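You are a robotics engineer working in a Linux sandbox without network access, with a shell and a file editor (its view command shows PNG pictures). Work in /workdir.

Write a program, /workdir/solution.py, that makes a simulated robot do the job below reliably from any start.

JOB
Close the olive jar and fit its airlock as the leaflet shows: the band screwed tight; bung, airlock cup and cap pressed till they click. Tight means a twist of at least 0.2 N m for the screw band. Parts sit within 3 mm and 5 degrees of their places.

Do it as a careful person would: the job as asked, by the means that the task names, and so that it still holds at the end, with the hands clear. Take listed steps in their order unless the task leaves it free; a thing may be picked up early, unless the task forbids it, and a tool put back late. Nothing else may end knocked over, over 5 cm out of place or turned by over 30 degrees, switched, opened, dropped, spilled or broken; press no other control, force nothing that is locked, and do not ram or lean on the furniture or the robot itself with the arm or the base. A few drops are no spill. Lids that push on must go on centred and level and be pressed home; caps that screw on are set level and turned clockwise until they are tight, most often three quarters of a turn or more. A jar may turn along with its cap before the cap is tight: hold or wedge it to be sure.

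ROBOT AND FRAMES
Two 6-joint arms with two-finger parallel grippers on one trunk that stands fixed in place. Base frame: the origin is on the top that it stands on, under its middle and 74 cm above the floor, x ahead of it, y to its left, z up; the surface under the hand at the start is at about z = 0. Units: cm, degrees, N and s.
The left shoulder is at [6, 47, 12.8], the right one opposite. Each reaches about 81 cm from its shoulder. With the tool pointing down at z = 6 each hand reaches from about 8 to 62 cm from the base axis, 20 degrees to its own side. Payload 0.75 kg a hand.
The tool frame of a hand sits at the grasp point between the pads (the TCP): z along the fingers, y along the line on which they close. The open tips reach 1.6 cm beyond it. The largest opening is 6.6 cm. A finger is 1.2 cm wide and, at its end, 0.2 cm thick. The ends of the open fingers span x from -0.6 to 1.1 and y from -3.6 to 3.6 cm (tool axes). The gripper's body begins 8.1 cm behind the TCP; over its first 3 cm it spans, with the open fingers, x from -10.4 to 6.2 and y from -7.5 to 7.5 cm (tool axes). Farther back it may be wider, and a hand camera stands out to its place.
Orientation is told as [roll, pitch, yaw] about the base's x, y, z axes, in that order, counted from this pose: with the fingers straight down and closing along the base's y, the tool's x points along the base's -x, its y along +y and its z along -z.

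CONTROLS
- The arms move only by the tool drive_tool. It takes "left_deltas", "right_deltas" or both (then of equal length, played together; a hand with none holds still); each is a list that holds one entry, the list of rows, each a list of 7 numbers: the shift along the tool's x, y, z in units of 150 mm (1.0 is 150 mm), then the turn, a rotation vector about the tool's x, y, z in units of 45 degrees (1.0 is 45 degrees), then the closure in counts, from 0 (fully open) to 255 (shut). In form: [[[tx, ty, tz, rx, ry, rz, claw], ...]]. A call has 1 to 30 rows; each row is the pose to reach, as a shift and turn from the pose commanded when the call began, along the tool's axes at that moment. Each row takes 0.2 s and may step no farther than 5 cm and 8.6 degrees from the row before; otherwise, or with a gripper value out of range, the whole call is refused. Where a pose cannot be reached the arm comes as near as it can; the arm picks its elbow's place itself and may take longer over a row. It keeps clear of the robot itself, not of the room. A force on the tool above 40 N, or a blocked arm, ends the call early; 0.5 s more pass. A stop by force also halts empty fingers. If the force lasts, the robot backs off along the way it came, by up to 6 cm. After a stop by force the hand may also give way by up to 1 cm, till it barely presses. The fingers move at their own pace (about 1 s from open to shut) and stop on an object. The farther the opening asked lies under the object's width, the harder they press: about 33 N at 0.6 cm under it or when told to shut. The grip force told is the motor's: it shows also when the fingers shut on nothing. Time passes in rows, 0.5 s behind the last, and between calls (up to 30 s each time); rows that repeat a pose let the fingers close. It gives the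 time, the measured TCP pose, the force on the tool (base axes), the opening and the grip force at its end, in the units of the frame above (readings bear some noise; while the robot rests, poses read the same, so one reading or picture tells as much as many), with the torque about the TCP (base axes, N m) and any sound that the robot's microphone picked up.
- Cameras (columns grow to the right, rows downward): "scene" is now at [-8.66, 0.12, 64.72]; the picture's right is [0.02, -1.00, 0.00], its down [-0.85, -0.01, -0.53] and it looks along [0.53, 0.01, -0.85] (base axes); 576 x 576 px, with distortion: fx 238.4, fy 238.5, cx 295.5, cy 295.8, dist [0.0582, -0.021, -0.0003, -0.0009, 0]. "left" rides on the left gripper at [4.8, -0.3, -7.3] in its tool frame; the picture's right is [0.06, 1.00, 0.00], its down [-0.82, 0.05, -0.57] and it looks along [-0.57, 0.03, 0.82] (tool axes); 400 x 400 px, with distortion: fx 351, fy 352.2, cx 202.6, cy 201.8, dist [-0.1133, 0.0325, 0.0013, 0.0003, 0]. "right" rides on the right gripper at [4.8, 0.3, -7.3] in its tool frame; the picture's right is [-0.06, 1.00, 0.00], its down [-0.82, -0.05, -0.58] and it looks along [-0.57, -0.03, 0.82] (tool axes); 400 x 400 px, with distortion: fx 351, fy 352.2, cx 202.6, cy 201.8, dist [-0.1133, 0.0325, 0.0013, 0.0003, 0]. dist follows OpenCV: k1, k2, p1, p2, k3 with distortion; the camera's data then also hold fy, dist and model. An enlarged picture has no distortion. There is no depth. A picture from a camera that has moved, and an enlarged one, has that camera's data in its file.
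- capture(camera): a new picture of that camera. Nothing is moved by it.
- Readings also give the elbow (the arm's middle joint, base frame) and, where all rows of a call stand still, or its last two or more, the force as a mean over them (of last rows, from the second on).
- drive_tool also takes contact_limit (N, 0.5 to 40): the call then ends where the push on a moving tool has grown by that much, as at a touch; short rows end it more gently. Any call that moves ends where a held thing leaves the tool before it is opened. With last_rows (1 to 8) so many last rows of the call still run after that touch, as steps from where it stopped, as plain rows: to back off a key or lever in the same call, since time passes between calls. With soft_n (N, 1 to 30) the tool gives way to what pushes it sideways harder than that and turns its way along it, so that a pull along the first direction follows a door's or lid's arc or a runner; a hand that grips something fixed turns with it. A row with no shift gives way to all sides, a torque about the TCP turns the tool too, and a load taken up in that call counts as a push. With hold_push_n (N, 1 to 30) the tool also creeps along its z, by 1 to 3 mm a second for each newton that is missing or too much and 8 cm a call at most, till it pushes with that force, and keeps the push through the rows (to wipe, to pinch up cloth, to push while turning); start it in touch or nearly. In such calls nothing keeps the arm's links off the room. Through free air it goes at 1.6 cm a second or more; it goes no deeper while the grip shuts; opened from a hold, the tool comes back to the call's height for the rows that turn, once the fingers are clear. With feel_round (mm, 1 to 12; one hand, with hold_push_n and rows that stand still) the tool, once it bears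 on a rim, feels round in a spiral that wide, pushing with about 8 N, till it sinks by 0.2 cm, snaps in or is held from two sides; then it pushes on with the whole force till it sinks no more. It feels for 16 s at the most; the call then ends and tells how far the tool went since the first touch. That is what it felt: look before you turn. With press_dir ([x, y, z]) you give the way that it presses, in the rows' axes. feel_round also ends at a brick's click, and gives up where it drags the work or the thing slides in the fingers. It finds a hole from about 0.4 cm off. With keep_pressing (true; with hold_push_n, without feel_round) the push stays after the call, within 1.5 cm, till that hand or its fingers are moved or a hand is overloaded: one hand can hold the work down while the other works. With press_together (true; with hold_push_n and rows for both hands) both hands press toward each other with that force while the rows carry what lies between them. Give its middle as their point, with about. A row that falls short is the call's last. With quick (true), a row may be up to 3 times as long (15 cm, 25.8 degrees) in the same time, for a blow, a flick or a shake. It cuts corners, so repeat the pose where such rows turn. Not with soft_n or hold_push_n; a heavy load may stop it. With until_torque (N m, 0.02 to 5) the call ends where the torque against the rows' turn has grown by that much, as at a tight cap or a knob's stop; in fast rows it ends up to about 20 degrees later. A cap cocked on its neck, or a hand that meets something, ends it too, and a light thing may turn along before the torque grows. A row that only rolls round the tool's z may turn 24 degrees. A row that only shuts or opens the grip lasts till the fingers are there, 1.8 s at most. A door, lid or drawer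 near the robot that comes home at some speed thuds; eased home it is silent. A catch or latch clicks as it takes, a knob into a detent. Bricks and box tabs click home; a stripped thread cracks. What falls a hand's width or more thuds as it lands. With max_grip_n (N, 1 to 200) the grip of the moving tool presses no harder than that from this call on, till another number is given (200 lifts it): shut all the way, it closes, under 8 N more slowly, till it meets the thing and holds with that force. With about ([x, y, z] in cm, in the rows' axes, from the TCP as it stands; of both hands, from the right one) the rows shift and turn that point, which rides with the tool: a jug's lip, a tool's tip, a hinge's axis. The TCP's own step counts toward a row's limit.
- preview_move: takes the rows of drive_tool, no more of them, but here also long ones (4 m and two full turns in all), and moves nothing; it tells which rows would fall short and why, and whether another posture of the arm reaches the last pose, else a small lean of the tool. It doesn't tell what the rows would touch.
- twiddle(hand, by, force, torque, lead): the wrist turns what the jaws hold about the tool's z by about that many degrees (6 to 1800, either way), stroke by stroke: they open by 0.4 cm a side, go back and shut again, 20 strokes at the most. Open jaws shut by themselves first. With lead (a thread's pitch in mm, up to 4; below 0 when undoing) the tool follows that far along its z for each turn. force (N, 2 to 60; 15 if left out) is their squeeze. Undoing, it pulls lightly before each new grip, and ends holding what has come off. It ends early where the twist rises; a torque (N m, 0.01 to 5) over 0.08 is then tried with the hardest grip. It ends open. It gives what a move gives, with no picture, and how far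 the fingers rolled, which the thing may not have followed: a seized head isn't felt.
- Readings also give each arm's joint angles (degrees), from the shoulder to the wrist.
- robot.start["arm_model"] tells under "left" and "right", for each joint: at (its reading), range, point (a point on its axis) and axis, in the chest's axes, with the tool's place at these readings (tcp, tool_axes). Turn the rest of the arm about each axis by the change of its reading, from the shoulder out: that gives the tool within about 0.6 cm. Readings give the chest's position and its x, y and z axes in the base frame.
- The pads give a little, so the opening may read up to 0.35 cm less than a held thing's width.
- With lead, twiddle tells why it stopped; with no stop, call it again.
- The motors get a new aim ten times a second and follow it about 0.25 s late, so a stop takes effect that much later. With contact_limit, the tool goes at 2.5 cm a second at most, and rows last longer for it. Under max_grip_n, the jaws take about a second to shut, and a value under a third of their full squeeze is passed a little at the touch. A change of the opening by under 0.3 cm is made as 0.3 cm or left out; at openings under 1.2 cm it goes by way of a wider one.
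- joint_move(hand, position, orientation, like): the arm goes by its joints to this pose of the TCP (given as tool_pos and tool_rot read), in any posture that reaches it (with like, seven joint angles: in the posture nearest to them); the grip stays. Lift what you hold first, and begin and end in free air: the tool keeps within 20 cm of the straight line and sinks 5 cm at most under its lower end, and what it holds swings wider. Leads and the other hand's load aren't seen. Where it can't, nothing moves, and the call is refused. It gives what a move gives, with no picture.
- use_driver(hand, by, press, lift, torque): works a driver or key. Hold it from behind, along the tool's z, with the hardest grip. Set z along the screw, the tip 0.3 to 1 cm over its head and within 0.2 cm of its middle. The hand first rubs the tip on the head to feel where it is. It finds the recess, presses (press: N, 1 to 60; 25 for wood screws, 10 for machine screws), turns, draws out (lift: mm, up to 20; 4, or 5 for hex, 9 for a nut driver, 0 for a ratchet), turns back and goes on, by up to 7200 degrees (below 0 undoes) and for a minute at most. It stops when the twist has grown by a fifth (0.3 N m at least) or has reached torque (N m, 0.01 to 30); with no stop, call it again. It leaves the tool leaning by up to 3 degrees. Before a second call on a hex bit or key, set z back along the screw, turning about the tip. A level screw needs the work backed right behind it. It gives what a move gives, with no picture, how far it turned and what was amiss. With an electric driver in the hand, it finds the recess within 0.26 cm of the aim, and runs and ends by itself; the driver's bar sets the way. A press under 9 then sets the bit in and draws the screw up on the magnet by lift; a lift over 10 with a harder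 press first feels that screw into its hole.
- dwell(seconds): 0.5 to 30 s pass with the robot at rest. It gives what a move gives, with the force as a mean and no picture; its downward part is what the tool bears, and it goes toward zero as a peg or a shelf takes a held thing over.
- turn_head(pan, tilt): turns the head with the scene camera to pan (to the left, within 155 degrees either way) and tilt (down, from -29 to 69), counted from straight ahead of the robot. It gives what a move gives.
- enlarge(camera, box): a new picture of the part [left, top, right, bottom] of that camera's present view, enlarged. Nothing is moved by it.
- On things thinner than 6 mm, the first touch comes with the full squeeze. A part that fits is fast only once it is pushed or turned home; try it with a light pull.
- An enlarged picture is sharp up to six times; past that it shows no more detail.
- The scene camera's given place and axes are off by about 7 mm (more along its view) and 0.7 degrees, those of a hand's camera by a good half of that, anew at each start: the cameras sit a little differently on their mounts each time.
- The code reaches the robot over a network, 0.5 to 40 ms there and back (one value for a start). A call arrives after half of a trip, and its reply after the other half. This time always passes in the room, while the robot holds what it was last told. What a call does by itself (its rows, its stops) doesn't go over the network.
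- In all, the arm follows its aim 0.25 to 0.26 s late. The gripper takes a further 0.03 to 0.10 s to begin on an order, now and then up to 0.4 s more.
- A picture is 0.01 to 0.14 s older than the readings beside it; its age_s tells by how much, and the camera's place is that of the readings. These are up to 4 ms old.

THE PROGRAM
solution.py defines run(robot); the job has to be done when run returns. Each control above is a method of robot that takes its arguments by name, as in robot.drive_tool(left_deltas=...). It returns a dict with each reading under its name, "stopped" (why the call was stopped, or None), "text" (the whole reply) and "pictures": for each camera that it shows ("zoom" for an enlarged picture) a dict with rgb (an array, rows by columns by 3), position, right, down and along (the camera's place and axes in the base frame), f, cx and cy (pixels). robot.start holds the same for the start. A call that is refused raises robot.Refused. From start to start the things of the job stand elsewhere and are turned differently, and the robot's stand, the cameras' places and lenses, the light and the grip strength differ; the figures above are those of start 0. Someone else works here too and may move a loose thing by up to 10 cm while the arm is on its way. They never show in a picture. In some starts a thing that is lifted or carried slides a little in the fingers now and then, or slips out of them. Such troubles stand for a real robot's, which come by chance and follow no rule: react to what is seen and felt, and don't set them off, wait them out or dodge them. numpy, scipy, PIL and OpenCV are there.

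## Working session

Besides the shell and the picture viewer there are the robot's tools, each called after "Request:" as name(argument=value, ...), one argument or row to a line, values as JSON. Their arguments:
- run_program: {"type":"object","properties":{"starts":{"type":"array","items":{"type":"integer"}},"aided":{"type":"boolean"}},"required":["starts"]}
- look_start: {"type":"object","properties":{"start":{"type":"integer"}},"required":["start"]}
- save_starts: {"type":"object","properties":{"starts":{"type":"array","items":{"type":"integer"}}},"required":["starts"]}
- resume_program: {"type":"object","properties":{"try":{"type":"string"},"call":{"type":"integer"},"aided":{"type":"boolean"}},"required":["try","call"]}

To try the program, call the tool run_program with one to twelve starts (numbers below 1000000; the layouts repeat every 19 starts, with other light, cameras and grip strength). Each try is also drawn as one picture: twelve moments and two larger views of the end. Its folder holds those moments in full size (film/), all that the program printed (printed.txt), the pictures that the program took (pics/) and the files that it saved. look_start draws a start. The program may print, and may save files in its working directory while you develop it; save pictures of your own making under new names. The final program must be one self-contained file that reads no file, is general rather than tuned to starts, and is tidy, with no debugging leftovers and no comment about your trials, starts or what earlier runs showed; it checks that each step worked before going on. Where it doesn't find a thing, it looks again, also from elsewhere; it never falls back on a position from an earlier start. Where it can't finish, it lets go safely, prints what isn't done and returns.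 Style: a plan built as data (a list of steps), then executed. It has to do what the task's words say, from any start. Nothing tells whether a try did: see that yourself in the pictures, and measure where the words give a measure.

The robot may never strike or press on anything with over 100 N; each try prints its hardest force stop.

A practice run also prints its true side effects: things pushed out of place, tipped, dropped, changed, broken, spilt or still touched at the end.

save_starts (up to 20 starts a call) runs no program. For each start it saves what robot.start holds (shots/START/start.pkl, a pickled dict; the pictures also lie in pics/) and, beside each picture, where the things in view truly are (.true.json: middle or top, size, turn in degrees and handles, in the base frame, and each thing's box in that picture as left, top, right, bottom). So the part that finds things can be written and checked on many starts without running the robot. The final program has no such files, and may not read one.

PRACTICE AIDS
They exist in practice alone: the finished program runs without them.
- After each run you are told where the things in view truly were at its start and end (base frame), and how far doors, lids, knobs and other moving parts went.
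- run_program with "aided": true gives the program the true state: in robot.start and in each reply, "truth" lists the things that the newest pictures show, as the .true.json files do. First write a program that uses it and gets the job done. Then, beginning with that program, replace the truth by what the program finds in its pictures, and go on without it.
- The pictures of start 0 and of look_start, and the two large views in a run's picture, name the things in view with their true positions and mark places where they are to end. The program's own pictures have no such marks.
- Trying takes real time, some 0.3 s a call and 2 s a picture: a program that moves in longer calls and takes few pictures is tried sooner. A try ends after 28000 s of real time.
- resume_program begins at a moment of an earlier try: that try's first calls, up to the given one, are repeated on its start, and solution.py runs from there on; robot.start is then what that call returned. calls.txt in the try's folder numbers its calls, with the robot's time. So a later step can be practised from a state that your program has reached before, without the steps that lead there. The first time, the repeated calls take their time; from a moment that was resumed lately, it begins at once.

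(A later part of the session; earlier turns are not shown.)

View /workdir/m1.png

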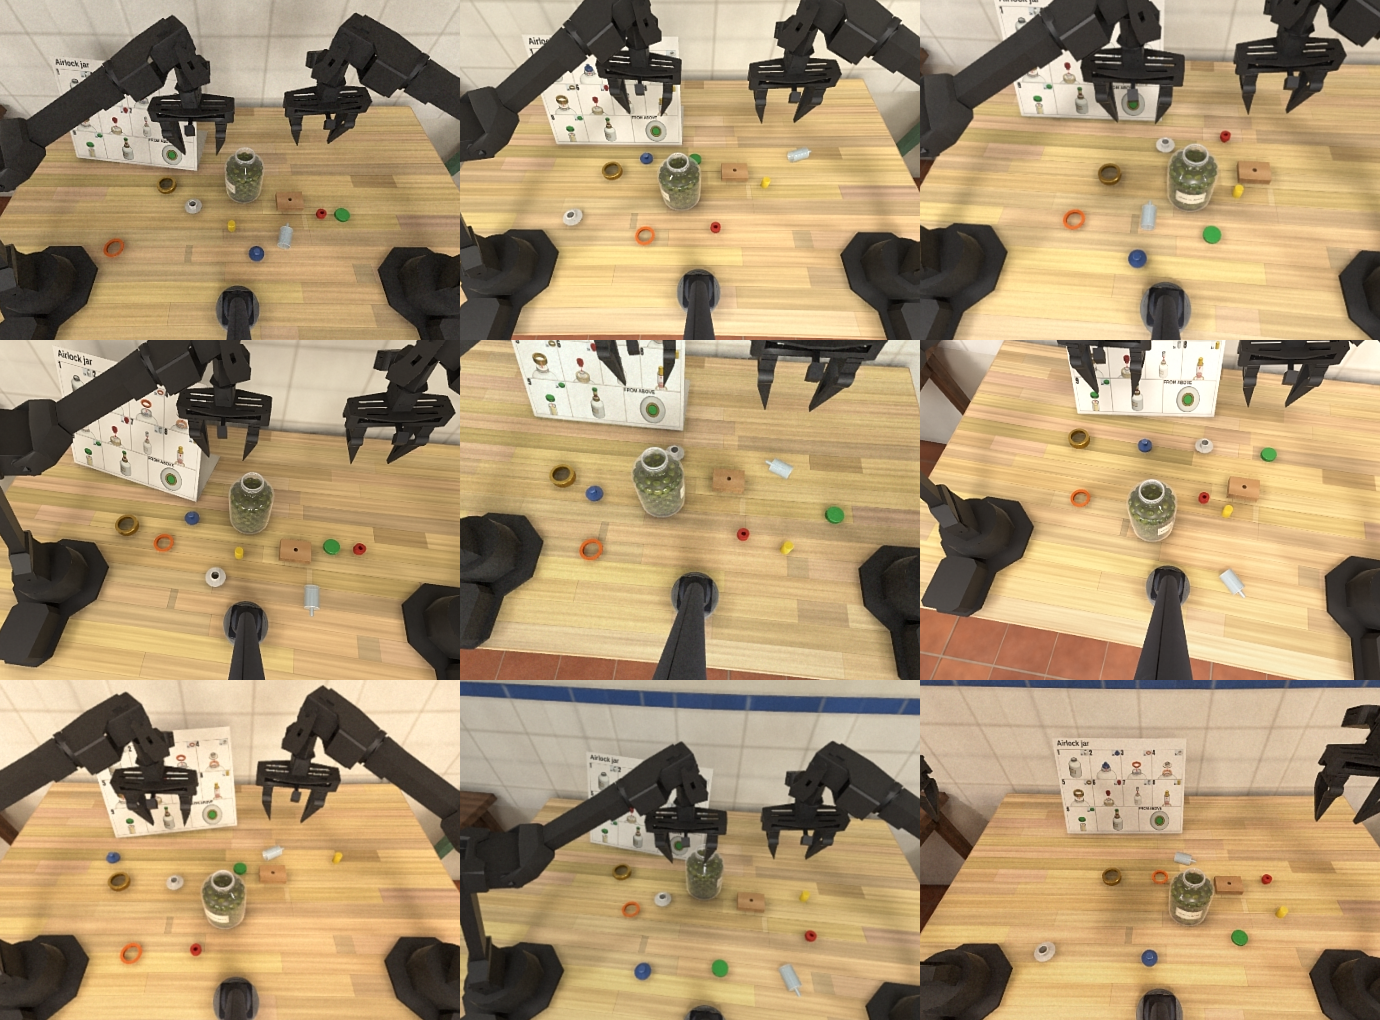

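View /workdir/m2.png

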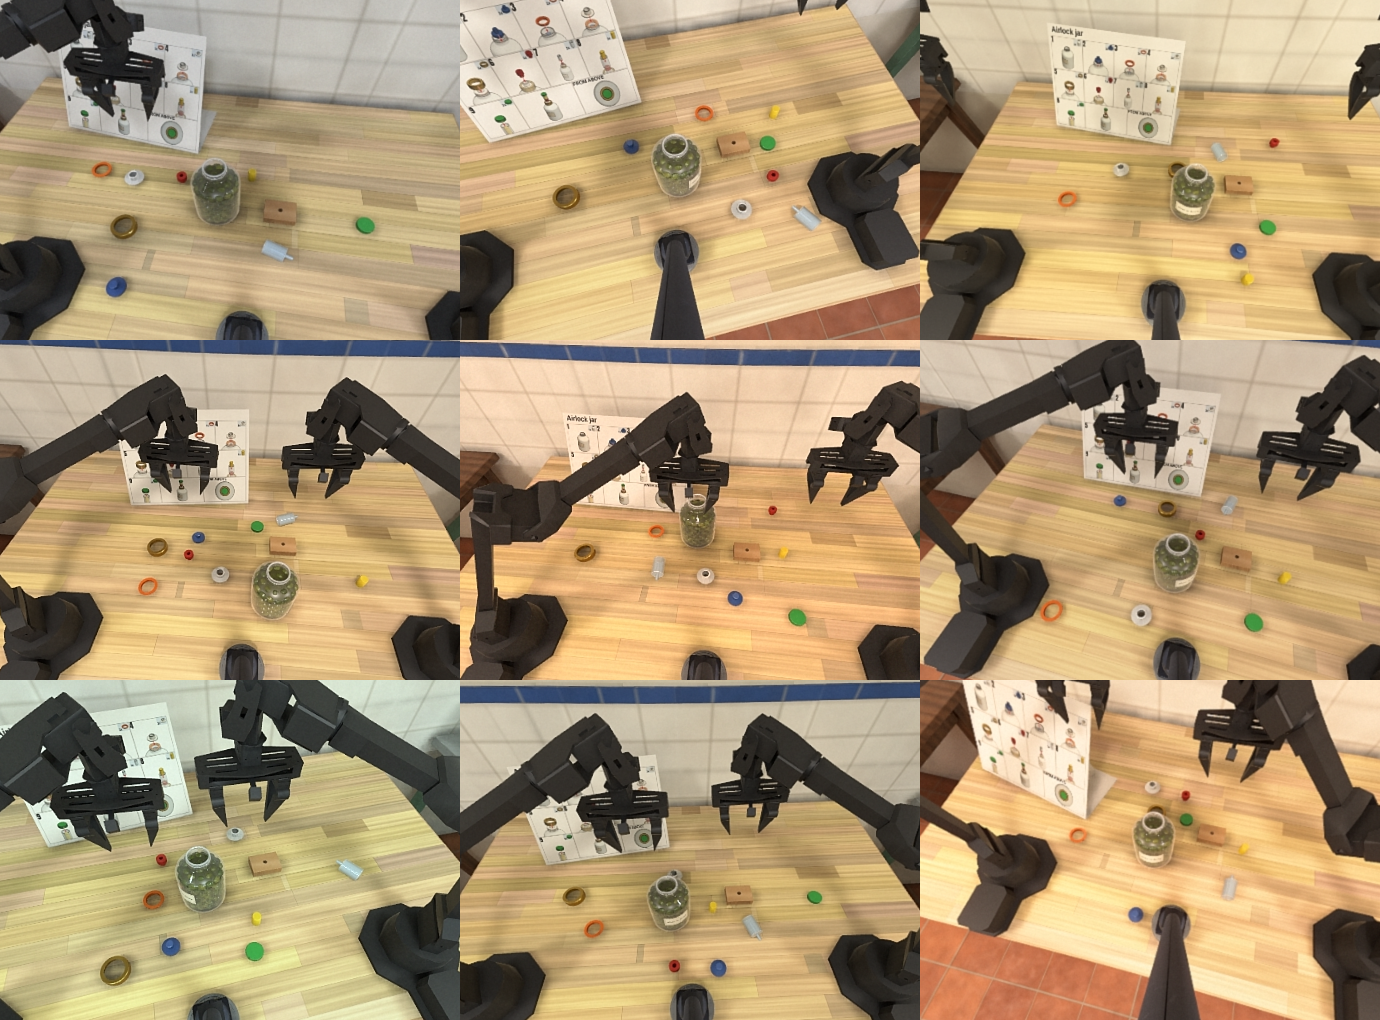

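```bash
cd /workdir; cat > solution.py <<'EOF'
import numpy as np, cv2, json
def run(robot):
    print([m for m in dir(robot) if not m.startswith('_')])
    print(robot.start.keys())
    print(robot.start.get('truth'))
    x0,y0,x1,y1=190,150,328,258
    w=(x1-x0)/3; h=(y1-y0)/2
    ims=[]
    for j in range(2):
        row=[]
        for i in range(3):
            r=robot.enlarge(camera='scene',box=[int(x0+i*w)-3,int(y0+j*h)-2,int(x0+(i+1)*w)+3,int(y0+(j+1)*h)+2])
            p=r['pictures']['zoom']; print({k:v for k,v in p.items() if k!='rgb'},p['rgb'].shape)
    r=robot.enlarge(camera='scene',box=[x0,y0,x1,y1])
    print(r.keys(), r['text'])
    for th in robot.start['truth']['things'] if isinstance(robot.start['truth'],dict) else robot.start['truth']:
        print(th)
EOF
```

```text
(no output)
```

Request:
run_program(
  starts=[8],
  aided=true,
)

```text
start 8: the program ran to its end; ended at 0 s after 7 calls; force stops 0; side effects: none; picture: runs/002_start8/film.png
truly, at the start (base frame, cm): olive jar middle [27.6, -8.0, 8.3], turned -98.0 degrees; stoneware weight middle [12.9, 2.6, 1.3], turned 97.0 degrees; rubber seal middle [38.6, 0.1, 0.4], turned -93.0 degrees; lid with a hole middle [14.3, 29.9, 1.1], turned -12.0 degrees; airlock float middle [26.2, -34.2, 1.7], turned 27.0 degrees; screw band middle [38.4, 15.5, 0.9], turned 5.0 degrees; rubber bung middle [37.5, -32.8, 1.3], turned 27.0 degrees; airlock cup middle [45.3, -8.3, 1.8], turned 167.0 degrees; airlock cap middle [18.8, -21.5, 0.6], turned -34.0 degrees; airlock holder middle [35.5, -21.0, 1.1], turned -90.0 degrees
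truly, at the end (base frame, cm): olive jar middle [27.6, -8.0, 8.3], turned -98.0 degrees; stoneware weight middle [12.9, 2.6, 1.3], turned 97.0 degrees; rubber seal middle [38.6, 0.1, 0.4], turned -93.0 degrees; lid with a hole middle [14.3, 29.9, 1.1], turned -12.0 degrees; airlock float middle [26.2, -34.2, 1.7], turned 27.0 degrees; screw band middle [38.4, 15.5, 0.9], turned 5.0 degrees; rubber bung middle [37.5, -32.8, 1.3], turned 27.0 degrees; airlock cup middle [45.3, -8.3, 1.8], turned 167.0 degrees; airlock cap middle [18.8, -21.5, 0.6], turned -34.0 degrees; airlock holder middle [35.5, -21.0, 1.1], turned -90.0 degrees
508.2, 'cx': 656.0, 'cy': 1482.5, 'age_s': 0.116} (576, 576, 3)
{'position': array([-8.23,  0.23, 65.21]), 'right': array([ 0.029 , -0.9996,  0.    ]), 'down': array([-0.8101, -0.0235, -0.5858]), 'along': array([ 0.5856,  0.017 , -0.8104]), 'f': 2519.4, 'cx': 190.8, 'cy': 1489.1, 'age_s': 0.112} (576, 576, 3)
{'position': array([-8.23,  0.23, 65.21]), 'right': array([ 0.029 , -0.9996,  0.    ]), 'down': array([-0.8101, -0.0235, -0.5858]), 'along': array([ 0.5856,  0.017 , -0.8104]), 'f': 2464.5, 'cx': 1106.3, 'cy': 930.9, 'age_s': 0.099} (576, 576, 3)
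{'position': array([-8.23,  0.23, 65.21]), 'right': array([ 0.029 , -0.9996,  0.    ]), 'down': array([-0.8101, -0.0235, -0.5858]), 'along': array([ 0.5856,  0.017 , -0.8104]), 'f': 2464.5, 'cx': 651.7, 'cy': 933.4, 'age_s': 0.096} (576, 576, 3)
{'position': array([-8.23,  0.23, 65.21]), 'right': array([ 0.029 , -0.9996,  0.    ]), 'down': array([-0.8101, -0.0235, -0.5858]), 'along': array([ 0.5856,  0.017 , -0.8104]), 'f': 2468.1, 'cx': 192.3, 'cy': 934.8, 'age_s': 0.102} (576, 576, 3)
dict_keys(['stopped', 'text', '4.21 times; it has an f, cx and cy of its own', 'truth', 'pictures']) 4.21 times; it has an f, cx and cy of its own
{'name': 'olive jar', 'centre': [27.6, -8.0, 8.3], 'size': [11.5, 11.5, 16.5], 'yaw': -98.0, 'tilt': 0, 'foot_top_z': [0.0, 16.5]}
{'name': 'stoneware weight', 'centre': [12.9, 2.6, 1.3], 'size': [4.2, 4.2, 2.6], 'yaw': 97.0, 'tilt': 0, 'foot_top_z': [0.0, 2.7]}
{'name': 'rubber seal', 'centre': [38.6, 0.1, 0.4], 'size': [5.2, 5.2, 0.8], 'yaw': -93.0, 'tilt': 0, 'foot_top_z': [0.0, 0.8]}
{'name': 'lid with a hole', 'centre': [14.3, 29.9, 1.1], 'size': [5.2, 5.2, 2.2], 'yaw': -12.0, 'tilt': 0, 'foot_top_z': [0.0, 2.2]}
{'name': 'airlock float', 'centre': [26.2, -34.2, 1.7], 'size': [2.2, 2.2, 3.4], 'yaw': 27.0, 'tilt': 0, 'foot_top_z': [0.0, 3.4]}
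{'name': 'screw band', 'centre': [38.4, 15.5, 0.9], 'size': [6.0, 6.0, 1.8], 'yaw': 5.0, 'tilt': 0, 'foot_top_z': [0.0, 1.8]}
{'name': 'rubber bung', 'centre': [37.5, -32.8, 1.3], 'size': [2.8, 2.8, 2.6], 'yaw': 27.0, 'tilt': 0, 'foot_top_z': [0.0, 2.6]}
{'name': 'airlock cup', 'centre': [45.3, -8.3, 1.8], 'size': [3.6, 3.6, 7.0], 'yaw': 167.0, 'tilt': 90, 'foot_top_z': [0.0, 3.6]}
{'name': 'airlock cap', 'centre': [18.8, -21.5, 0.6], 'size': [4.2, 4.2, 1.2], 'yaw': -34.0, 'tilt': 0, 'foot_top_z': [0.0, 1.2]}
{'name': 'airlock holder', 'centre': [35.5, -21.0, 1.1], 'size': [8.0, 5.6, 2.2], 'yaw': -90.0, 'tilt': 0, 'foot_top_z': [0.0, 2.2]}
```

```bash
cd /workdir; ls runs/002_start8 runs/002_start8/pics; head -c 600 runs/002_start8/printed.txt; python3 -c "
import cv2,glob,numpy as np
f=sorted(glob.glob('runs/002_start8/pics/*zoom*.png'));print(f)
ims=[cv2.imread(x) for x in f]
cv2.imwrite('m1.png',np.vstack([np.hstack(ims[0:3]),np.hstack(ims[3:6])]))
"
```

```text
runs/002_start8:
calls.txt
film
film.png
pics
printed.txt
solution.py

runs/002_start8/pics:
000_left.json
000_left.png
000_right.json
000_right.png
000_scene.json
000_scene.png
001_zoom.json
001_zoom.png
002_zoom.json
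002_zoom.png
003_zoom.json
003_zoom.png
004_zoom.json
004_zoom.png
005_zoom.json
005_zoom.png
006_zoom.json
006_zoom.png
007_zoom.json
007_zoom.png
['Refused', 'start']
dict_keys(['stopped', 'text', 't', 'left_tool_pos', 'left_tool_rot', 'left_contact_force', 'left_moment', 'left_grip_width', 'left_grasp_force', 'left_joint angles', 'left_elbow', 'right_tool_pos', 'right_tool_rot', 'right_contact_force', 'right_moment', 'right_grip_width', 'right_grasp_force', 'right_joint angles', 'right_elbow', 'chest position', 'chest axes', 'head pan, tilt', 'truth', 'pictures', 'arm_model'])
[{'name': 'olive jar', 'centre': [27.6, -8.0, 8.3], 'size': [11.5, 11.5, 16.5], 'yaw': -98.0, 'tilt': 0, 'foot_top_z': [0.0, 16.5]}, {'name': 'stoneware weight',['runs/002_start8/pics/001_zoom.png', 'runs/002_start8/pics/002_zoom.png', 'runs/002_start8/pics/003_zoom.png', 'runs/002_start8/pics/004_zoom.png', 'runs/002_start8/pics/005_zoom.png', 'runs/002_start8/pics/006_zoom.png', 'runs/002_start8/pics/007_zoom.png']
```

View /workdir/m1.png

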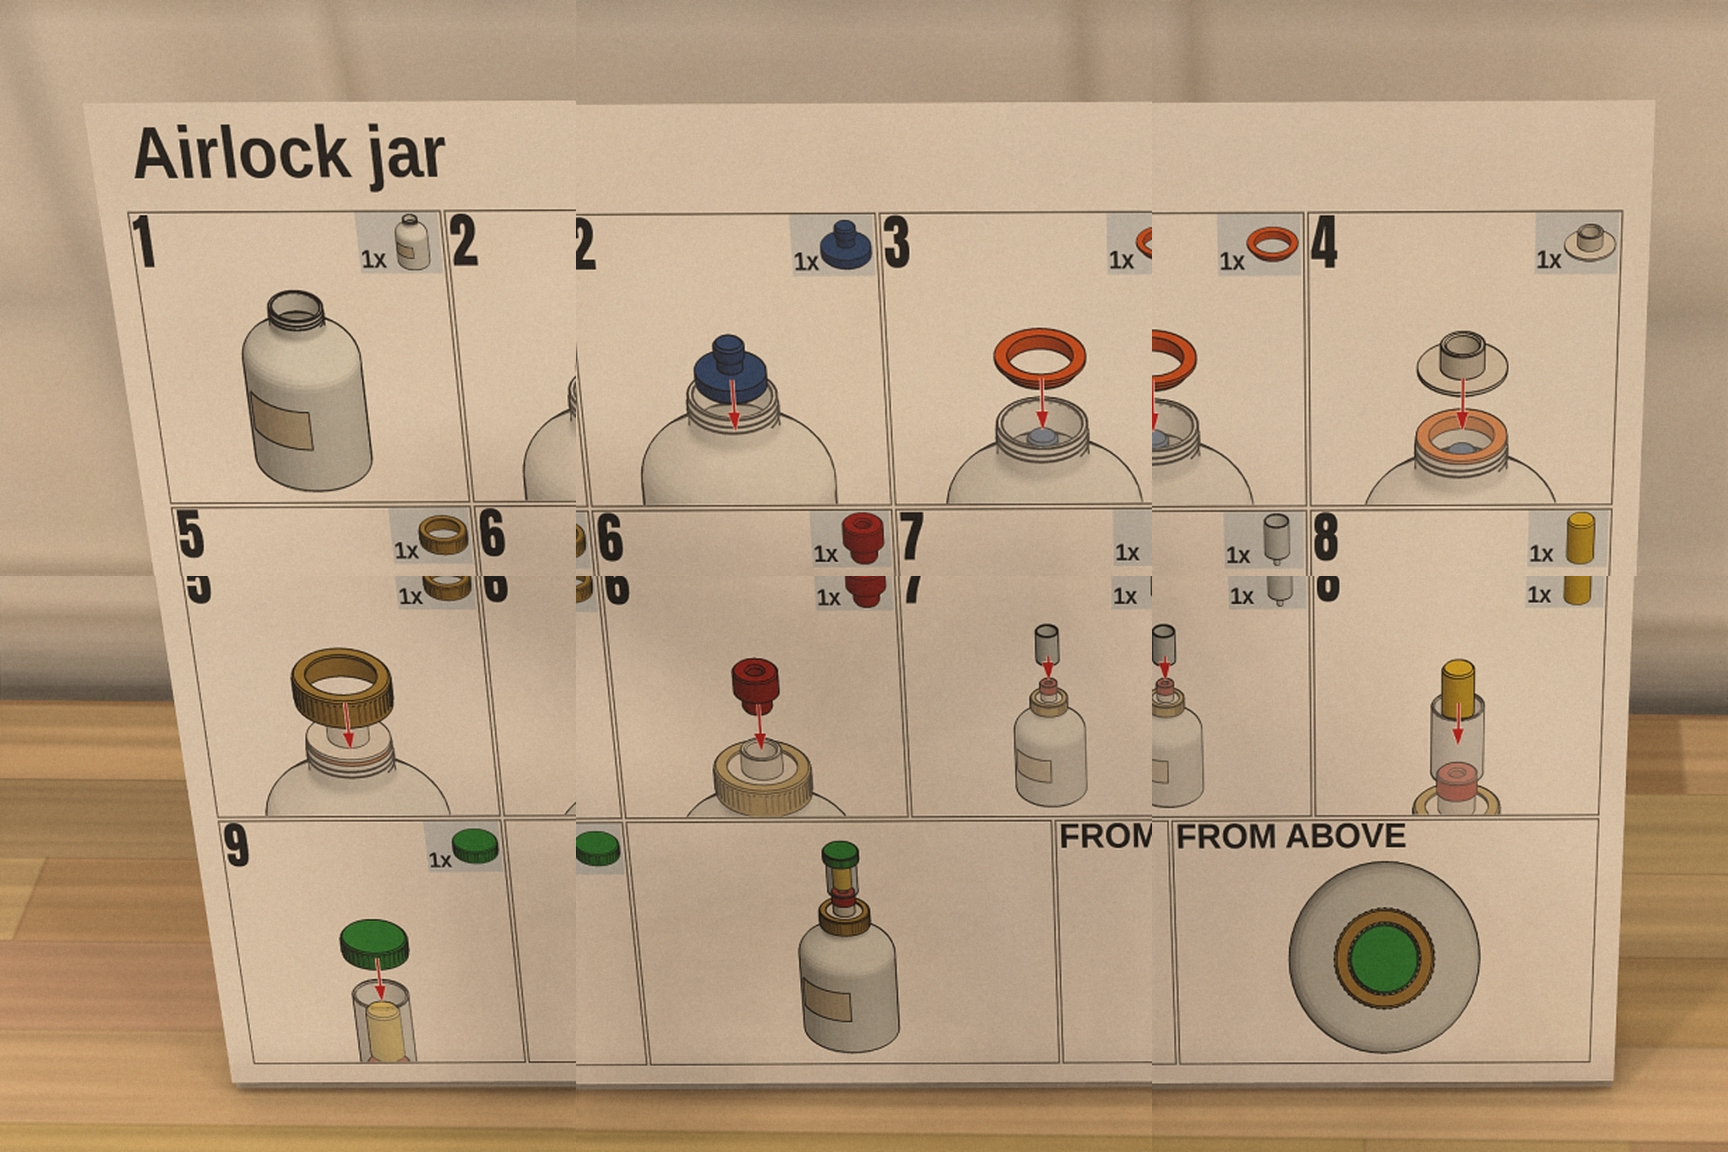

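```bash
mkdir -p /workdir/dev; cd /workdir/dev; cat > lib0.py <<'EOF'
import numpy as np, cv2, json, pickle, time
from scipy.spatial.transform import Rotation as Rot
np.set_printoptions(precision=2, suppress=True, linewidth=160)
R0=np.diag([-1.,1.,-1.])
UP=np.array([0,0,1.])
SH={'left':np.array([6,47,12.8]),'right':np.array([6,-47,12.8])}
def rpy2R(r): return Rot.from_euler('xyz',r,degrees=True).as_matrix()@R0
def R2rpy(R): return Rot.from_matrix(R@R0).as_euler('xyz',degrees=True)
def rv(v): return Rot.from_rotvec(np.radians(v)).as_matrix()
def logR(R): return np.degrees(Rot.from_matrix(R).as_rotvec())
def toolR(az,tilt,roll=0):
    return rv([0,0,az])@rv([0,-tilt,0])@R0@rv([0,0,roll])
def azim(side,p):
    d=np.array(p)-SH[side]; return np.degrees(np.arctan2(d[1],d[0]))
class Bot:
    def __init__(s,robot):
        s.r=robot; s.st=dict(robot.start); s.claw={'left':0,'right':0}; s.log=[]
    def upd(s,r):
        s.last=r
        for k,v in r.items():
            if k!='pictures': s.st[k]=v
        return r
    def pose(s,h): return np.array(s.st[h+'_tool_pos'],float), rpy2R(s.st[h+'_tool_rot'])
    def truth(s,name):
        for t in s.st['truth']:
            if name in t['name']: return t
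    def rel(s,h,dp,dR=np.eye(3),claw=None,step=3.0,astep=7.0,hold=0,**kw):
        p,R=s.pose(h)
        if claw is not None: s.claw[h]=claw
        t=R.T@np.array(dp,float); w=R.T@logR(dR)
        n=int(max(1,np.ceil(np.linalg.norm(t)/step),np.ceil(np.linalg.norm(w)/astep)))
        if n+hold>30:
            k=(30-hold)/n*0.99
            s.rel(h,np.array(dp)*k,rv(logR(dR)*k),step=step,astep=astep,**kw)
            return s.rel(h,np.array(dp)*(1-k),rv(logR(dR)*(1-k)),step=step,astep=astep,hold=hold,**kw)
        rows=[list(t*(i/n)/15)+list(w*(i/n)/45)+[s.claw[h]] for i in list(range(1,n+1))+[n]*hold]
        rows=[[float(x) for x in r] for r in rows]
        return s.upd(s.r.drive_tool(**{h+'_deltas':[rows]},**kw))
    def goto(s,h,P,R,**kw):
        p,Rm=s.pose(h)
        return s.rel(h,np.array(P)-p,R@Rm.T,**kw)
    def show(s,h,tag=''):
        st=s.st
        print(tag,'t',st['t'],'p',st[h+'_tool_pos'],'r',st[h+'_tool_rot'],'F',st[h+'_contact_force'],'M',st[h+'_moment'],'w',st[h+'_grip_width'],st[h+'_grasp_force'],'q',st[h+'_joint angles'],'STOP '+str(st['stopped']) if st['stopped'] else '')
    def cap(s,c):
        r=s.r.capture(camera=c); s.upd(r); return r['pictures'][c]
    def zoom(s,c,box):
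        r=s.r.enlarge(camera=c,box=[int(round(b)) for b in box]); s.upd(r); return r['pictures']['zoom']
def project(pic,P):
    P=np.atleast_2d(P)-pic['position']
    x=P@pic['right'];y=P@pic['down'];z=P@pic['along']
    x=x/z;y=y/z
    if 'dist' in pic:
        k1,k2,p1,p2,k3=pic['dist']; r2=x*x+y*y; k=1+k1*r2+k2*r2*r2+k3*r2**3
        x,y=x*k+2*p1*x*y+p2*(r2+2*x*x),y*k+p1*(r2+2*y*y)+2*p2*x*y
    return np.stack([pic['f']*x+pic['cx'],pic.get('fy',pic['f'])*y+pic['cy']],-1)
EOF
cat > e1.py <<'EOF'
def run(robot):
    b=Bot(robot); h='right'
    sc=robot.start['pictures']['scene']
    for th in robot.start['truth']:
        c=np.array(th['centre']); 
        if 'jar' in th['name']: c[2]=15
        u,v=project(sc,c)[0]; b.zoom('scene',[u-24,v-24,u+24,v+24])
    t0=time.time()
    r=b.rel(h,[0,0,-1]); print(r['text'],r.keys(),list(r['pictures'].keys()), time.time()-t0)
    P=np.array([30,-30,20.]); R=toolR(azim(h,P),0)
    for i in range(4):
        b.goto(h,P,R); b.show(h,'goto')
    print(R2rpy(R))
    for d in ([0.1,0,0],[0,0.1,0],[0,0,-0.1]):
        for sg in (1,-1):
            for i in range(8):
                p0=b.pose(h)[0]; b.rel(h,np.array(d)*sg); print(np.array(d)*sg,b.pose(h)[0]-p0,b.st[h+'_tool_rot'],b.st[h+'_contact_force'],b.st['t'])
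    print(robot.preview_move(right_deltas=[[[-3,0,0,0,0,0,0]]]))
    print(robot.dwell(seconds=1)['text'])
EOF
cat lib0.py e1.py > ../solution.py
```

```text
(no output)
```

Request:
run_program(
  starts=[8],
  aided=true,
)

```text
start 8: the program ran to its end; ended at 41 s after 65 calls; force stops 0; side effects: none; picture: runs/003_start8/film.png
truly, at the start (base frame, cm): olive jar middle [27.6, -8.0, 8.3], turned -98.0 degrees; stoneware weight middle [12.9, 2.6, 1.3], turned 97.0 degrees; rubber seal middle [38.6, 0.1, 0.4], turned -93.0 degrees; lid with a hole middle [14.3, 29.9, 1.1], turned -12.0 degrees; airlock float middle [26.2, -34.2, 1.7], turned 27.0 degrees; screw band middle [38.4, 15.5, 0.9], turned 5.0 degrees; rubber bung middle [37.5, -32.8, 1.3], turned 27.0 degrees; airlock cup middle [45.3, -8.3, 1.8], turned 167.0 degrees; airlock cap middle [18.8, -21.5, 0.6], turned -34.0 degrees; airlock holder middle [35.5, -21.0, 1.1], turned -90.0 degrees
truly, at the end (base frame, cm): olive jar middle [27.6, -8.0, 8.3], turned -98.0 degrees; stoneware weight middle [12.9, 2.6, 1.3], turned 97.0 degrees; rubber seal middle [38.6, 0.1, 0.4], turned -93.0 degrees; lid with a hole middle [14.3, 29.9, 1.1], turned -12.0 degrees; airlock float middle [26.2, -34.2, 1.7], turned 27.0 degrees; screw band middle [38.4, 15.5, 0.9], turned 5.0 degrees; rubber bung middle [37.5, -32.8, 1.3], turned 27.0 degrees; airlock cup middle [45.3, -8.3, 1.8], turned 167.0 degrees; airlock cap middle [18.8, -21.5, 0.6], turned -34.0 degrees; airlock holder middle [35.5, -21.0, 1.1], turned -90.0 degrees
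.   0.01 0.08] [-0.1, 1.5, 35.1] [0.8, -0.8, -4.7] 39.2
{'stopped': None, 'text': 'right hand would fall short: row 1 (row 1: the arm is stretched; short by 20.2 cm and 0.0 degrees; no clear posture reaches the last pose from here)', 'right hand would fall short': 'row 1 (row 1: the arm is stretched; short by 20.2 cm and 0.0 degrees; no clear posture reaches the last pose from here)', 'truth': [{'name': 'olive jar', 'centre': [27.6, -8.0, 8.3], 'size': [11.5, 11.5, 16.5], 'yaw': -98.0, 'tilt': 0, 'foot_top_z': [0.0, 16.5]}, {'name': 'stoneware weight', 'centre': [12.9, 2.6, 1.3], 'size': [4.2, 4.2, 2.6], 'yaw': 97.0, 'tilt': 0, 'foot_top_z': [0.0, 2.7]}, {'name': 'rubber seal', 'centre': [38.6, 0.1, 0.4], 'size': [5.2, 5.2, 0.8], 'yaw': -93.0, 'tilt': 0, 'foot_top_z': [0.0, 0.8]}, {'name': 'lid with a hole', 'centre': [14.3, 29.9, 1.1], 'size': [5.2, 5.2, 2.2], 'yaw': -12.0, 'tilt': 0, 'foot_top_z': [0.0, 2.2]}, {'name': 'airlock float', 'centre': [26.2, -34.2, 1.7], 'size': [2.2, 2.2, 3.4], 'yaw': 27.0, 'tilt': 0, 'foot_top_z': [0.0, 3.4]}, {'name': 'screw band', 'centre': [38.4, 15.5, 0.9], 'size': [6.0, 6.0, 1.8], 'yaw': 5.0, 'tilt': 0, 'foot_top_z': [0.0, 1.8]}, {'name': 'rubber bung', 'centre': [37.5, -32.8, 1.3], 'size': [2.8, 2.8, 2.6], 'yaw': 27.0, 'tilt': 0, 'foot_top_z': [0.0, 2.6]}, {'name': 'airlock cup', 'centre': [45.3, -8.3, 1.8], 'size': [3.6, 3.6, 7.0], 'yaw': 167.0, 'tilt': 90, 'foot_top_z': [0.0, 3.6]}, {'name': 'airlock cap', 'centre': [18.8, -21.5, 0.6], 'size': [4.2, 4.2, 1.2], 'yaw': -34.0, 'tilt': 0, 'foot_top_z': [0.0, 1.2]}, {'name': 'airlock holder', 'centre': [35.5, -21.0, 1.1], 'size': [8.0, 5.6, 2.2], 'yaw': -90.0, 'tilt': 0, 'foot_top_z': [0.0, 2.2]}], 'pictures': {}}
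t: 40.8
left_tool_pos: [30.0, 46.94, 32.65]
left_tool_rot: [0.1, 0.5, -0.1]
left_contact_force: [0.4, 0.8, -0.6]
left_mean force: [0.02, -0.07, -0.1]
left_moment: [0.0, 0.02, -0.02]
left_grip_width: 6.61
left_grasp_force: 0.1
left_joint angles: [0.2, -19.2, 0.0, 90.7, -0.1, 109.0, 0.0]
left_elbow: [1.69, 47.0, 43.1]
right_tool_pos: [30.0, -30.1, 19.12]
right_tool_rot: [-0.1, 1.4, 35.1]
right_contact_force: [-0.8, -0.7, -3.7]
right_mean force: [-0.06, -0.59, -4.17]
right_moment: [0.13, -0.13, 0.01]
right_grip_width: 6.61
right_grasp_force: 0.1
right_joint angles: [35.2, -10.9, 0.0, 109.1, -0.1, 83.2, 0.1]
right_elbow: [6.11, -46.9, 43.4]
chest position: [-0.0, -0.0, 12.8]
chest axes: [[1.0, 0.0, 0.0], [0.0, 1.0, 0.0], [0.0, 0.0, 1.0]]
head pan, tilt: [1.7, 54.1]
```

```bash
cd /workdir; d=$(ls -d runs/* | tail -1); cat $d/printed.txt; ls $d/pics | wc -l; python3 -c "
import cv2,glob,numpy as np
f=sorted(glob.glob('$d/pics/*zoom*.png'))
ims=[cv2.resize(cv2.imread(x),(360,360),interpolation=cv2.INTER_AREA) for x in f]
cv2.imwrite('m1.png',np.vstack([np.hstack(ims[0:5]),np.hstack(ims[5:10])]))
"
```

```text
t: 1.0
left_tool_pos: [30.04, 46.95, 32.65]
left_tool_rot: [0.1, 0.3, -0.1]
left_contact_force: [-0.8, -0.3, -1.0]
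left_moment: [0.02, -0.16, -0.01]
left_grip_width: 6.61
left_grasp_force: 0.1
left_joint angles: [0.2, -19.3, 0.0, 90.7, -0.1, 108.9, 0.0]
left_elbow: [1.69, 47.0, 43.1]
right_tool_pos: [28.47, -30.81, 34.26]
right_tool_rot: [-0.8, 0.8, 0.0]
right_contact_force: [4.1, 3.5, 5.3]
right_moment: [-0.14, 0.1, -0.02]
right_grip_width: 6.61
right_grasp_force: 0.1
right_joint angles: [35.9, -11.1, 0.0, 79.9, -0.2, 112.3, 35.8]
right_elbow: [6.1, -46.91, 43.4]
right joints allow a turn about the tool's z of: [140.0, -210.0]
chest position: [-0.0, -0.0, 12.8]
chest axes: [[1.0, 0.0, 0.0], [0.0, 1.0, 0.0], [0.0, 0.0, 1.0]]
head pan, tilt: [1.7, 54.1] dict_keys(['stopped', 'text', 't', 'left_tool_pos', 'left_tool_rot', 'left_contact_force', 'left_moment', 'left_grip_width', 'left_grasp_force', 'left_joint angles', 'left_elbow', 'right_tool_pos', 'right_tool_rot', 'right_contact_force', 'right_moment', 'right_grip_width', 'right_grasp_force', 'right_joint angles', 'right_elbow', "right joints allow a turn about the tool's z of", 'chest position', 'chest axes', 'head pan, tilt', 'truth', 'pictures']) [] 0.5237681865692139
goto t 3.0 p [29.91, -29.92, 20.45] r [-0.1, -0.9, 35.2] F [1.4, 2.1, 3.9] M [-0.18, 0.18, -0.01] w 6.61 0.1 q [35.7, -12.7, 0.0, 108.3, -0.1, 83.5, 0.4] 
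goto t 3.7 p [29.96, -30.0, 20.17] r [0.0, -0.5, 35.5] F [-1.1, 0.5, 1.7] M [-0.06, 0.04, -0.02] w 6.61 0.1 q [35.3, -12.3, 0.0, 108.5, 0.0, 83.4, -0.2] 
goto t 4.4 p [30.03, -29.97, 19.86] r [0.1, 0.1, 35.6] F [-1.3, -0.3, 0.1] M [0.0, -0.13, 0.01] w 6.61 0.1 q [35.2, -11.8, 0.0, 108.6, 0.1, 83.3, -0.4] 
goto t 5.1 p [29.98, -30.01, 19.84] r [0.1, 0.3, 35.4] F [-0.9, -0.1, -0.1] M [0.15, -0.13, 0.04] w 6.61 0.0 q [35.2, -11.8, 0.0, 108.6, 0.1, 83.5, -0.2] 
[ 0.    0.   35.31]
[0.1 0.  0. ] [ 0.   -0.04 -0.06] [0.1, 0.4, 35.3] [-2.7, -1.8, -0.9] 5.8
[0.1 0.  0. ] [ 0.07 -0.04 -0.07] [0.1, 0.6, 35.2] [-5.1, -2.9, -2.9] 6.5
[0.1 0.  0. ] [ 0.04 -0.06  0.01] [0.1, 0.6, 35.1] [-4.7, -2.5, -3.0] 7.2
[0.1 0.  0. ] [ 0.13  0.02 -0.04] [0.1, 0.7, 35.1] [-5.6, -2.6, -2.9] 7.9
[0.1 0.  0. ] [0.04 0.01 0.02] [0.1, 0.6, 35.1] [-6.0, -3.2, -3.4] 8.6
[0.1 0.  0. ] [ 0.15 -0.06  0.02] [0.1, 0.6, 35.1] [-4.5, -2.5, -3.2] 9.3
[0.1 0.  0. ] [ 0.12  0.04 -0.02] [0.1, 0.7, 35.1] [-6.8, -3.1, -3.6] 10.1
[0.1 0.  0. ] [ 0.11 -0.02 -0.06] [0.1, 0.8, 35.1] [-5.0, -2.7, -3.3] 10.8
[-0.1 -0.  -0. ] [ 0.05  0.   -0.01] [0.0, 0.7, 35.1] [-0.3, -0.2, 1.0] 11.5
[-0.1 -0.  -0. ] [0.   0.01 0.  ] [0.0, 0.7, 35.0] [2.2, 0.1, 2.6] 12.2
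[-0.1 -0.  -0. ] [-0.04  0.03 -0.02] [0.0, 0.8, 35.0] [3.9, 1.9, 2.5] 12.9
[-0.1 -0.  -0. ] [ 0.    0.   -0.01] [0.0, 0.8, 35.0] [4.2, 1.2, 3.4] 13.6
[-0.1 -0.  -0. ] [-0.11  0.05 -0.08] [0.0, 0.9, 35.0] [4.3, 3.2, 1.7] 14.3
[-0.1 -0.  -0. ] [-0.13 -0.03 -0.13] [0.0, 1.2, 35.0] [5.7, 3.1, 3.1] 15.0
[-0.1 -0.  -0. ] [-0.07  0.08 -0.02] [0.0, 1.2, 35.0] [6.3, 3.3, 1.5] 15.8
[-0.1 -0.  -0. ] [-0.06  0.01 -0.07] [0.0, 1.3, 35.0] [6.3, 3.8, 2.7] 16.5
[0.  0.1 0. ] [-0.11  0.06 -0.03] [0.0, 1.4, 35.0] [6.5, 3.7, 2.6] 17.2
[0.  0.1 0. ] [-0.04  0.04  0.  ] [0.0, 1.4, 35.0] [3.9, 1.8, -0.1] 17.9
[0.  0.1 0. ] [-0.05  0.05  0.  ] [0.0, 1.4, 35.0] [2.1, 0.4, -0.5] 18.6
[0.  0.1 0. ] [-0.03  0.08  0.02] [-0.1, 1.3, 35.0] [0.8, 0.0, -0.2] 19.3
[0.  0.1 0. ] [-0.01  0.02  0.01] [-0.1, 1.3, 35.0] [-0.6, -0.8, -2.1] 20.0
[0.  0.1 0. ] [-0.06  0.09  0.01] [-0.1, 1.3, 35.0] [-1.3, -2.0, -2.5] 20.7
[0.  0.1 0. ] [-0.03  0.1   0.  ] [-0.1, 1.2, 35.0] [-0.8, -0.9, -1.2] 21.4
[0.  0.1 0. ] [-0.05  0.06  0.02] [-0.1, 1.2, 35.0] [-1.1, -1.8, -2.2] 22.1
[-0.  -0.1 -0. ] [0.01 0.01 0.02] [-0.1, 1.2, 35.0] [-1.4, -0.4, -1.6] 22.9
[-0.  -0.1 -0. ] [ 0.02 -0.01  0.01] [-0.1, 1.1, 35.1] [-0.4, -0.3, -0.8] 23.6
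[-0.  -0.1 -0. ] [0.01 0.   0.01] [-0.1, 1.1, 35.1] [-0.8, 0.6, -1.2] 24.3
[-0.  -0.1 -0. ] [ 0.05 -0.09  0.01] [-0.1, 1.1, 35.1] [1.5, 2.3, -0.9] 25.0
[-0.  -0.1 -0. ] [ 0.03 -0.05  0.01] [-0.1, 1.1, 35.1] [1.9, 1.9, -0.1] 25.7
[-0.  -0.1 -0. ] [ 0.09 -0.11  0.  ] [-0.1, 1.1, 35.1] [3.6, 2.5, 0.9] 26.4
[-0.  -0.1 -0. ] [ 0.04 -0.06  0.01] [-0.1, 1.1, 35.1] [4.4, 3.8, 0.7] 27.1
[-0.  -0.1 -0. ] [ 0.03 -0.07 -0.02] [-0.1, 1.1, 35.1] [4.4, 4.0, 1.4] 27.8
[ 0.   0.  -0.1] [-0.06 -0.06 -0.09] [-0.1, 1.3, 35.1] [5.0, 4.1, 2.3] 28.6
[ 0.   0.  -0.1] [-0.03  0.   -0.08] [-0.1, 1.3, 35.1] [4.3, 4.5, 2.9] 29.3
[ 0.   0.  -0.1] [-0.02 -0.02 -0.11] [-0.1, 1.3, 35.1] [5.4, 4.1, 3.4] 30.0
[ 0.   0.  -0.1] [ 0.   -0.01 -0.09] [-0.1, 1.3, 35.1] [4.9, 4.7, 2.9] 30.7
[ 0.   0.  -0.1] [ 0.06 -0.02  0.  ] [-0.1, 1.1, 35.1] [4.6, 4.0, 2.0] 31.4
[ 0.   0.  -0.1] [ 0.    0.03 -0.1 ] [-0.1, 1.1, 35.1] [5.1, 4.7, 3.2] 32.1
[ 0.   0.  -0.1] [-0.01 -0.03 -0.1 ] [-0.1, 1.1, 35.1] [4.1, 4.5, 3.1] 32.8
[ 0.   0.  -0.1] [ 0.03  0.   -0.04] [-0.1, 1.0, 35.1] [3.7, 3.0, 2.0] 33.5
[-0.  -0.   0.1] [ 0.01  0.   -0.01] [-0.1, 1.0, 35.1] [3.3, 3.0, 1.3] 34.3
[-0.  -0.   0.1] [0. 0. 0.] [-0.1, 1.0, 35.1] [2.5, 1.0, -0.8] 35.0
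[-0.  -0.   0.1] [-0.02 -0.01  0.01] [-0.1, 1.0, 35.1] [3.1, 2.4, -1.3] 35.7
[-0.  -0.   0.1] [-0.08 -0.05 -0.03] [-0.1, 1.2, 35.1] [0.3, 1.1, -3.3] 36.4
[-0.  -0.   0.1] [-0.05 -0.04  0.02] [-0.1, 1.4, 35.1] [1.2, 1.0, -3.7] 37.1
[-0.  -0.   0.1] [-0.07 -0.02  0.05] [-0.1, 1.5, 35.1] [-0.6, -1.1, -4.0] 37.8
[-0.  -0.   0.1] [0.06 0.02 0.16] [-0.1, 1.4, 35.1] [-0.4, -0.5, -4.5] 38.5
[-0.  -0.   0.1] [0.   0.01 0.08] [-0.1, 1.5, 35.1] [0.8, -0.8, -4.7] 39.2
{'stopped': None, 'text': 'right hand would fall short: row 1 (row 1: the arm is stretched; short by 20.2 cm and 0.0 degrees; no clear posture reaches the last pose from here)', 'right hand would fall short': 'row 1 (row 1: the arm is stretched; short by 20.2 cm and 0.0 degrees; no clear posture reaches the last pose from here)', 'truth': [{'name': 'olive jar', 'centre': [27.6, -8.0, 8.3], 'size': [11.5, 11.5, 16.5], 'yaw': -98.0, 'tilt': 0, 'foot_top_z': [0.0, 16.5]}, {'name': 'stoneware weight', 'centre': [12.9, 2.6, 1.3], 'size': [4.2, 4.2, 2.6], 'yaw': 97.0, 'tilt': 0, 'foot_top_z': [0.0, 2.7]}, {'name': 'rubber seal', 'centre': [38.6, 0.1, 0.4], 'size': [5.2, 5.2, 0.8], 'yaw': -93.0, 'tilt': 0, 'foot_top_z': [0.0, 0.8]}, {'name': 'lid with a hole', 'centre': [14.3, 29.9, 1.1], 'size': [5.2, 5.2, 2.2], 'yaw': -12.0, 'tilt': 0, 'foot_top_z': [0.0, 2.2]}, {'name': 'airlock float', 'centre': [26.2, -34.2, 1.7], 'size': [2.2, 2.2, 3.4], 'yaw': 27.0, 'tilt': 0, 'foot_top_z': [0.0, 3.4]}, {'name': 'screw band', 'centre': [38.4, 15.5, 0.9], 'size': [6.0, 6.0, 1.8], 'yaw': 5.0, 'tilt': 0, 'foot_top_z': [0.0, 1.8]}, {'name': 'rubber bung', 'centre': [37.5, -32.8, 1.3], 'size': [2.8, 2.8, 2.6], 'yaw': 27.0, 'tilt': 0, 'foot_top_z': [0.0, 2.6]}, {'name': 'airlock cup', 'centre': [45.3, -8.3, 1.8], 'size': [3.6, 3.6, 7.0], 'yaw':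 167.0, 'tilt': 90, 'foot_top_z': [0.0, 3.6]}, {'name': 'airlock cap', 'centre': [18.8, -21.5, 0.6], 'size': [4.2, 4.2, 1.2], 'yaw': -34.0, 'tilt': 0, 'foot_top_z': [0.0, 1.2]}, {'name': 'airlock holder', 'centre': [35.5, -21.0, 1.1], 'size': [8.0, 5.6, 2.2], 'yaw': -90.0, 'tilt': 0, 'foot_top_z': [0.0, 2.2]}], 'pictures': {}}
t: 40.8
left_tool_pos: [30.0, 46.94, 32.65]
left_tool_rot: [0.1, 0.5, -0.1]
left_contact_force: [0.4, 0.8, -0.6]
left_mean force: [0.02, -0.07, -0.1]
left_moment: [0.0, 0.02, -0.02]
left_grip_width: 6.61
left_grasp_force: 0.1
left_joint angles: [0.2, -19.2, 0.0, 90.7, -0.1, 109.0, 0.0]
left_elbow: [1.69, 47.0, 43.1]
right_tool_pos: [30.0, -30.1, 19.12]
right_tool_rot: [-0.1, 1.4, 35.1]
right_contact_force: [-0.8, -0.7, -3.7]
right_mean force: [-0.06, -0.59, -4.17]
right_moment: [0.13, -0.13, 0.01]
right_grip_width: 6.61
right_grasp_force: 0.1
right_joint angles: [35.2, -10.9, 0.0, 109.1, -0.1, 83.2, 0.1]
right_elbow: [6.11, -46.9, 43.4]
chest position: [-0.0, -0.0, 12.8]
chest axes: [[1.0, 0.0, 0.0], [0.0, 1.0, 0.0], [0.0, 0.0, 1.0]]
head pan, tilt: [1.7, 54.1]
26
```

View /workdir/m1.png

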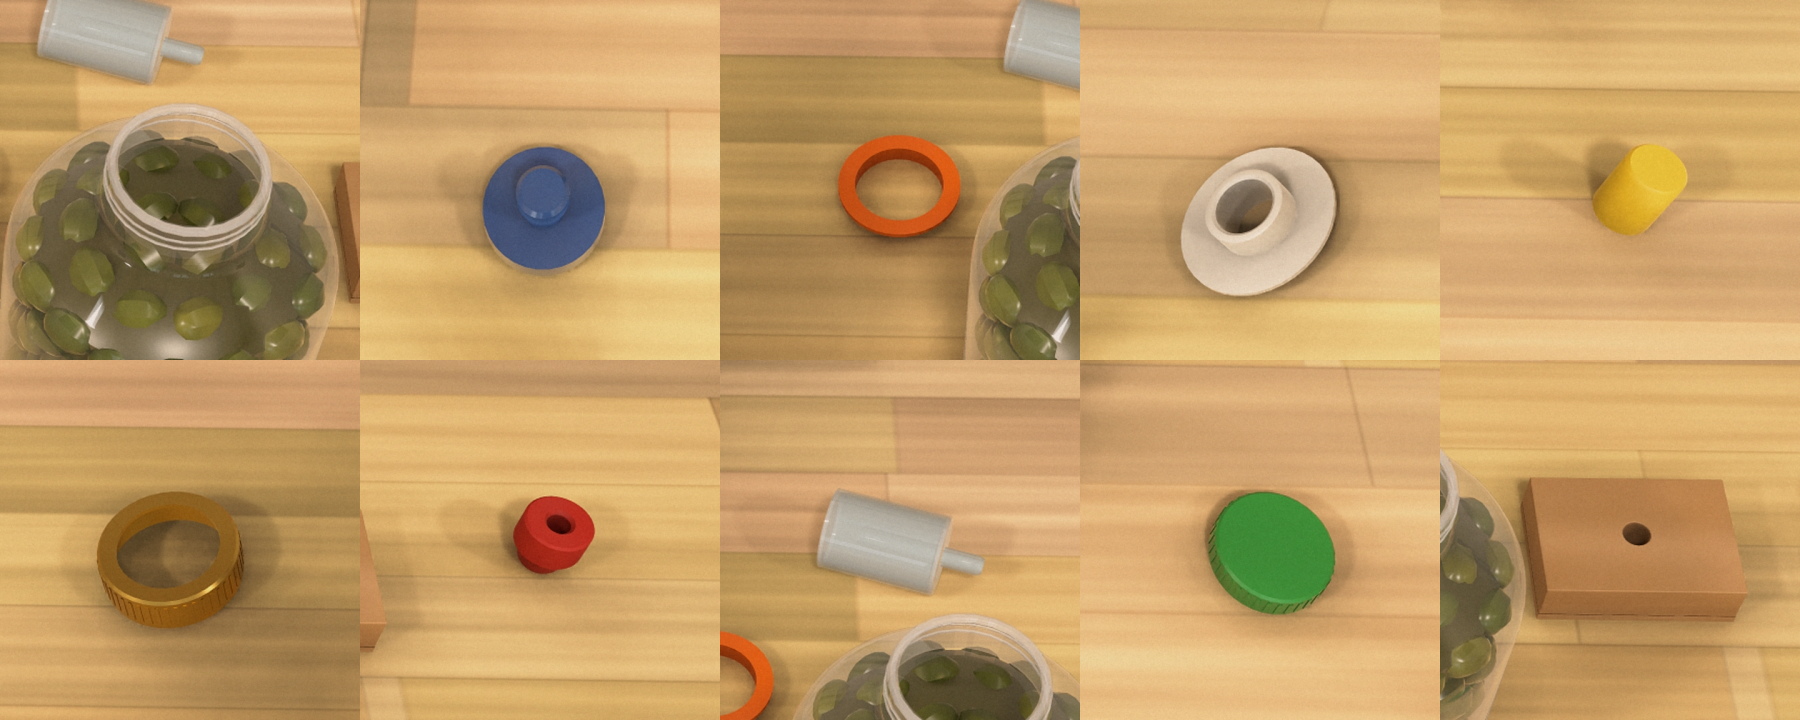

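```bash
cd /workdir/dev; cat > e2.py <<'EOF'
def run(robot):
    b=Bot(robot); T={t['name']:t for t in robot.start['truth']}
    out=[]
    def snap(h,tag):
        p=b.cap(h); out.append((tag,h,p,{k:v for k,v in b.st.items() if k not in('text','arm_model')})); b.show(h,tag)
    def go(h,P,tilt,roll=0,az=None):
        R=toolR(azim(h,P) if az is None else az,tilt,roll)
        b.goto(h,P,R); b.goto(h,P,R)
    for h,names in (('right',['airlock cap','airlock float','rubber bung','airlock holder']),('left',['lid with a hole','screw band','stoneware weight'])):
        for n in names:
            c=np.array(T[n]['centre'])
            go(h,c+[0,0,15],0); snap(h,n+' high')
            go(h,c+[0,0,5],0); snap(h,n+' mid')
            az=azim(h,c); u=np.array([np.cos(np.radians(az)),np.sin(np.radians(az)),0])
            go(h,c+[0,0,3.5]-u*3,25); snap(h,n+' tilt')
            go(h,c+[0,0,15],0)
        go(h,np.array([28,SH[h][1]*0.7,27]),0)
    h='right'; c=np.array(T['olive jar']['centre']); c[2]=16.5
    go(h,c+[0,0,10],0); snap(h,'jar high')
    go(h,c+[0,0,4],0); snap(h,'jar mid')
    az=azim(h,c); u=np.array([np.cos(np.radians(az)),np.sin(np.radians(az)),0])
    go(h,c+[0,0,4]-u*2,30); snap(h,'jar tilt')
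    go(h,c+[0,0,3]-u*5,50); snap(h,'jar tilt50')
    go(h,c+[0,0,12]-u*8,20)
    pickle.dump(out,open('views.pkl','wb'))
EOF
cat lib0.py e2.py > ../solution.py
cat > mont.py <<'EOF'
import cv2,numpy as np
def mont(ims,cols,size=None,path='/workdir/m1.png',labels=None,rgb=True):
    out=[]
    for i,im in enumerate(ims):
        im=np.ascontiguousarray(im[...,::-1] if rgb else im).astype(np.uint8)
        if size: im=cv2.resize(im,(size,size),interpolation=cv2.INTER_AREA if size<im.shape[0] else cv2.INTER_CUBIC)
        if labels: cv2.putText(im,str(labels[i]),(4,16),0,0.5,(0,0,0),3); cv2.putText(im,str(labels[i]),(4,16),0,0.5,(255,255,255),1)
        out.append(im)
    while len(out)%cols: out.append(np.zeros_like(out[0]))
    cv2.imwrite(path,np.vstack([np.hstack(out[i:i+cols]) for i in range(0,len(out),cols)]))
EOF
```

```text
(no output)
```

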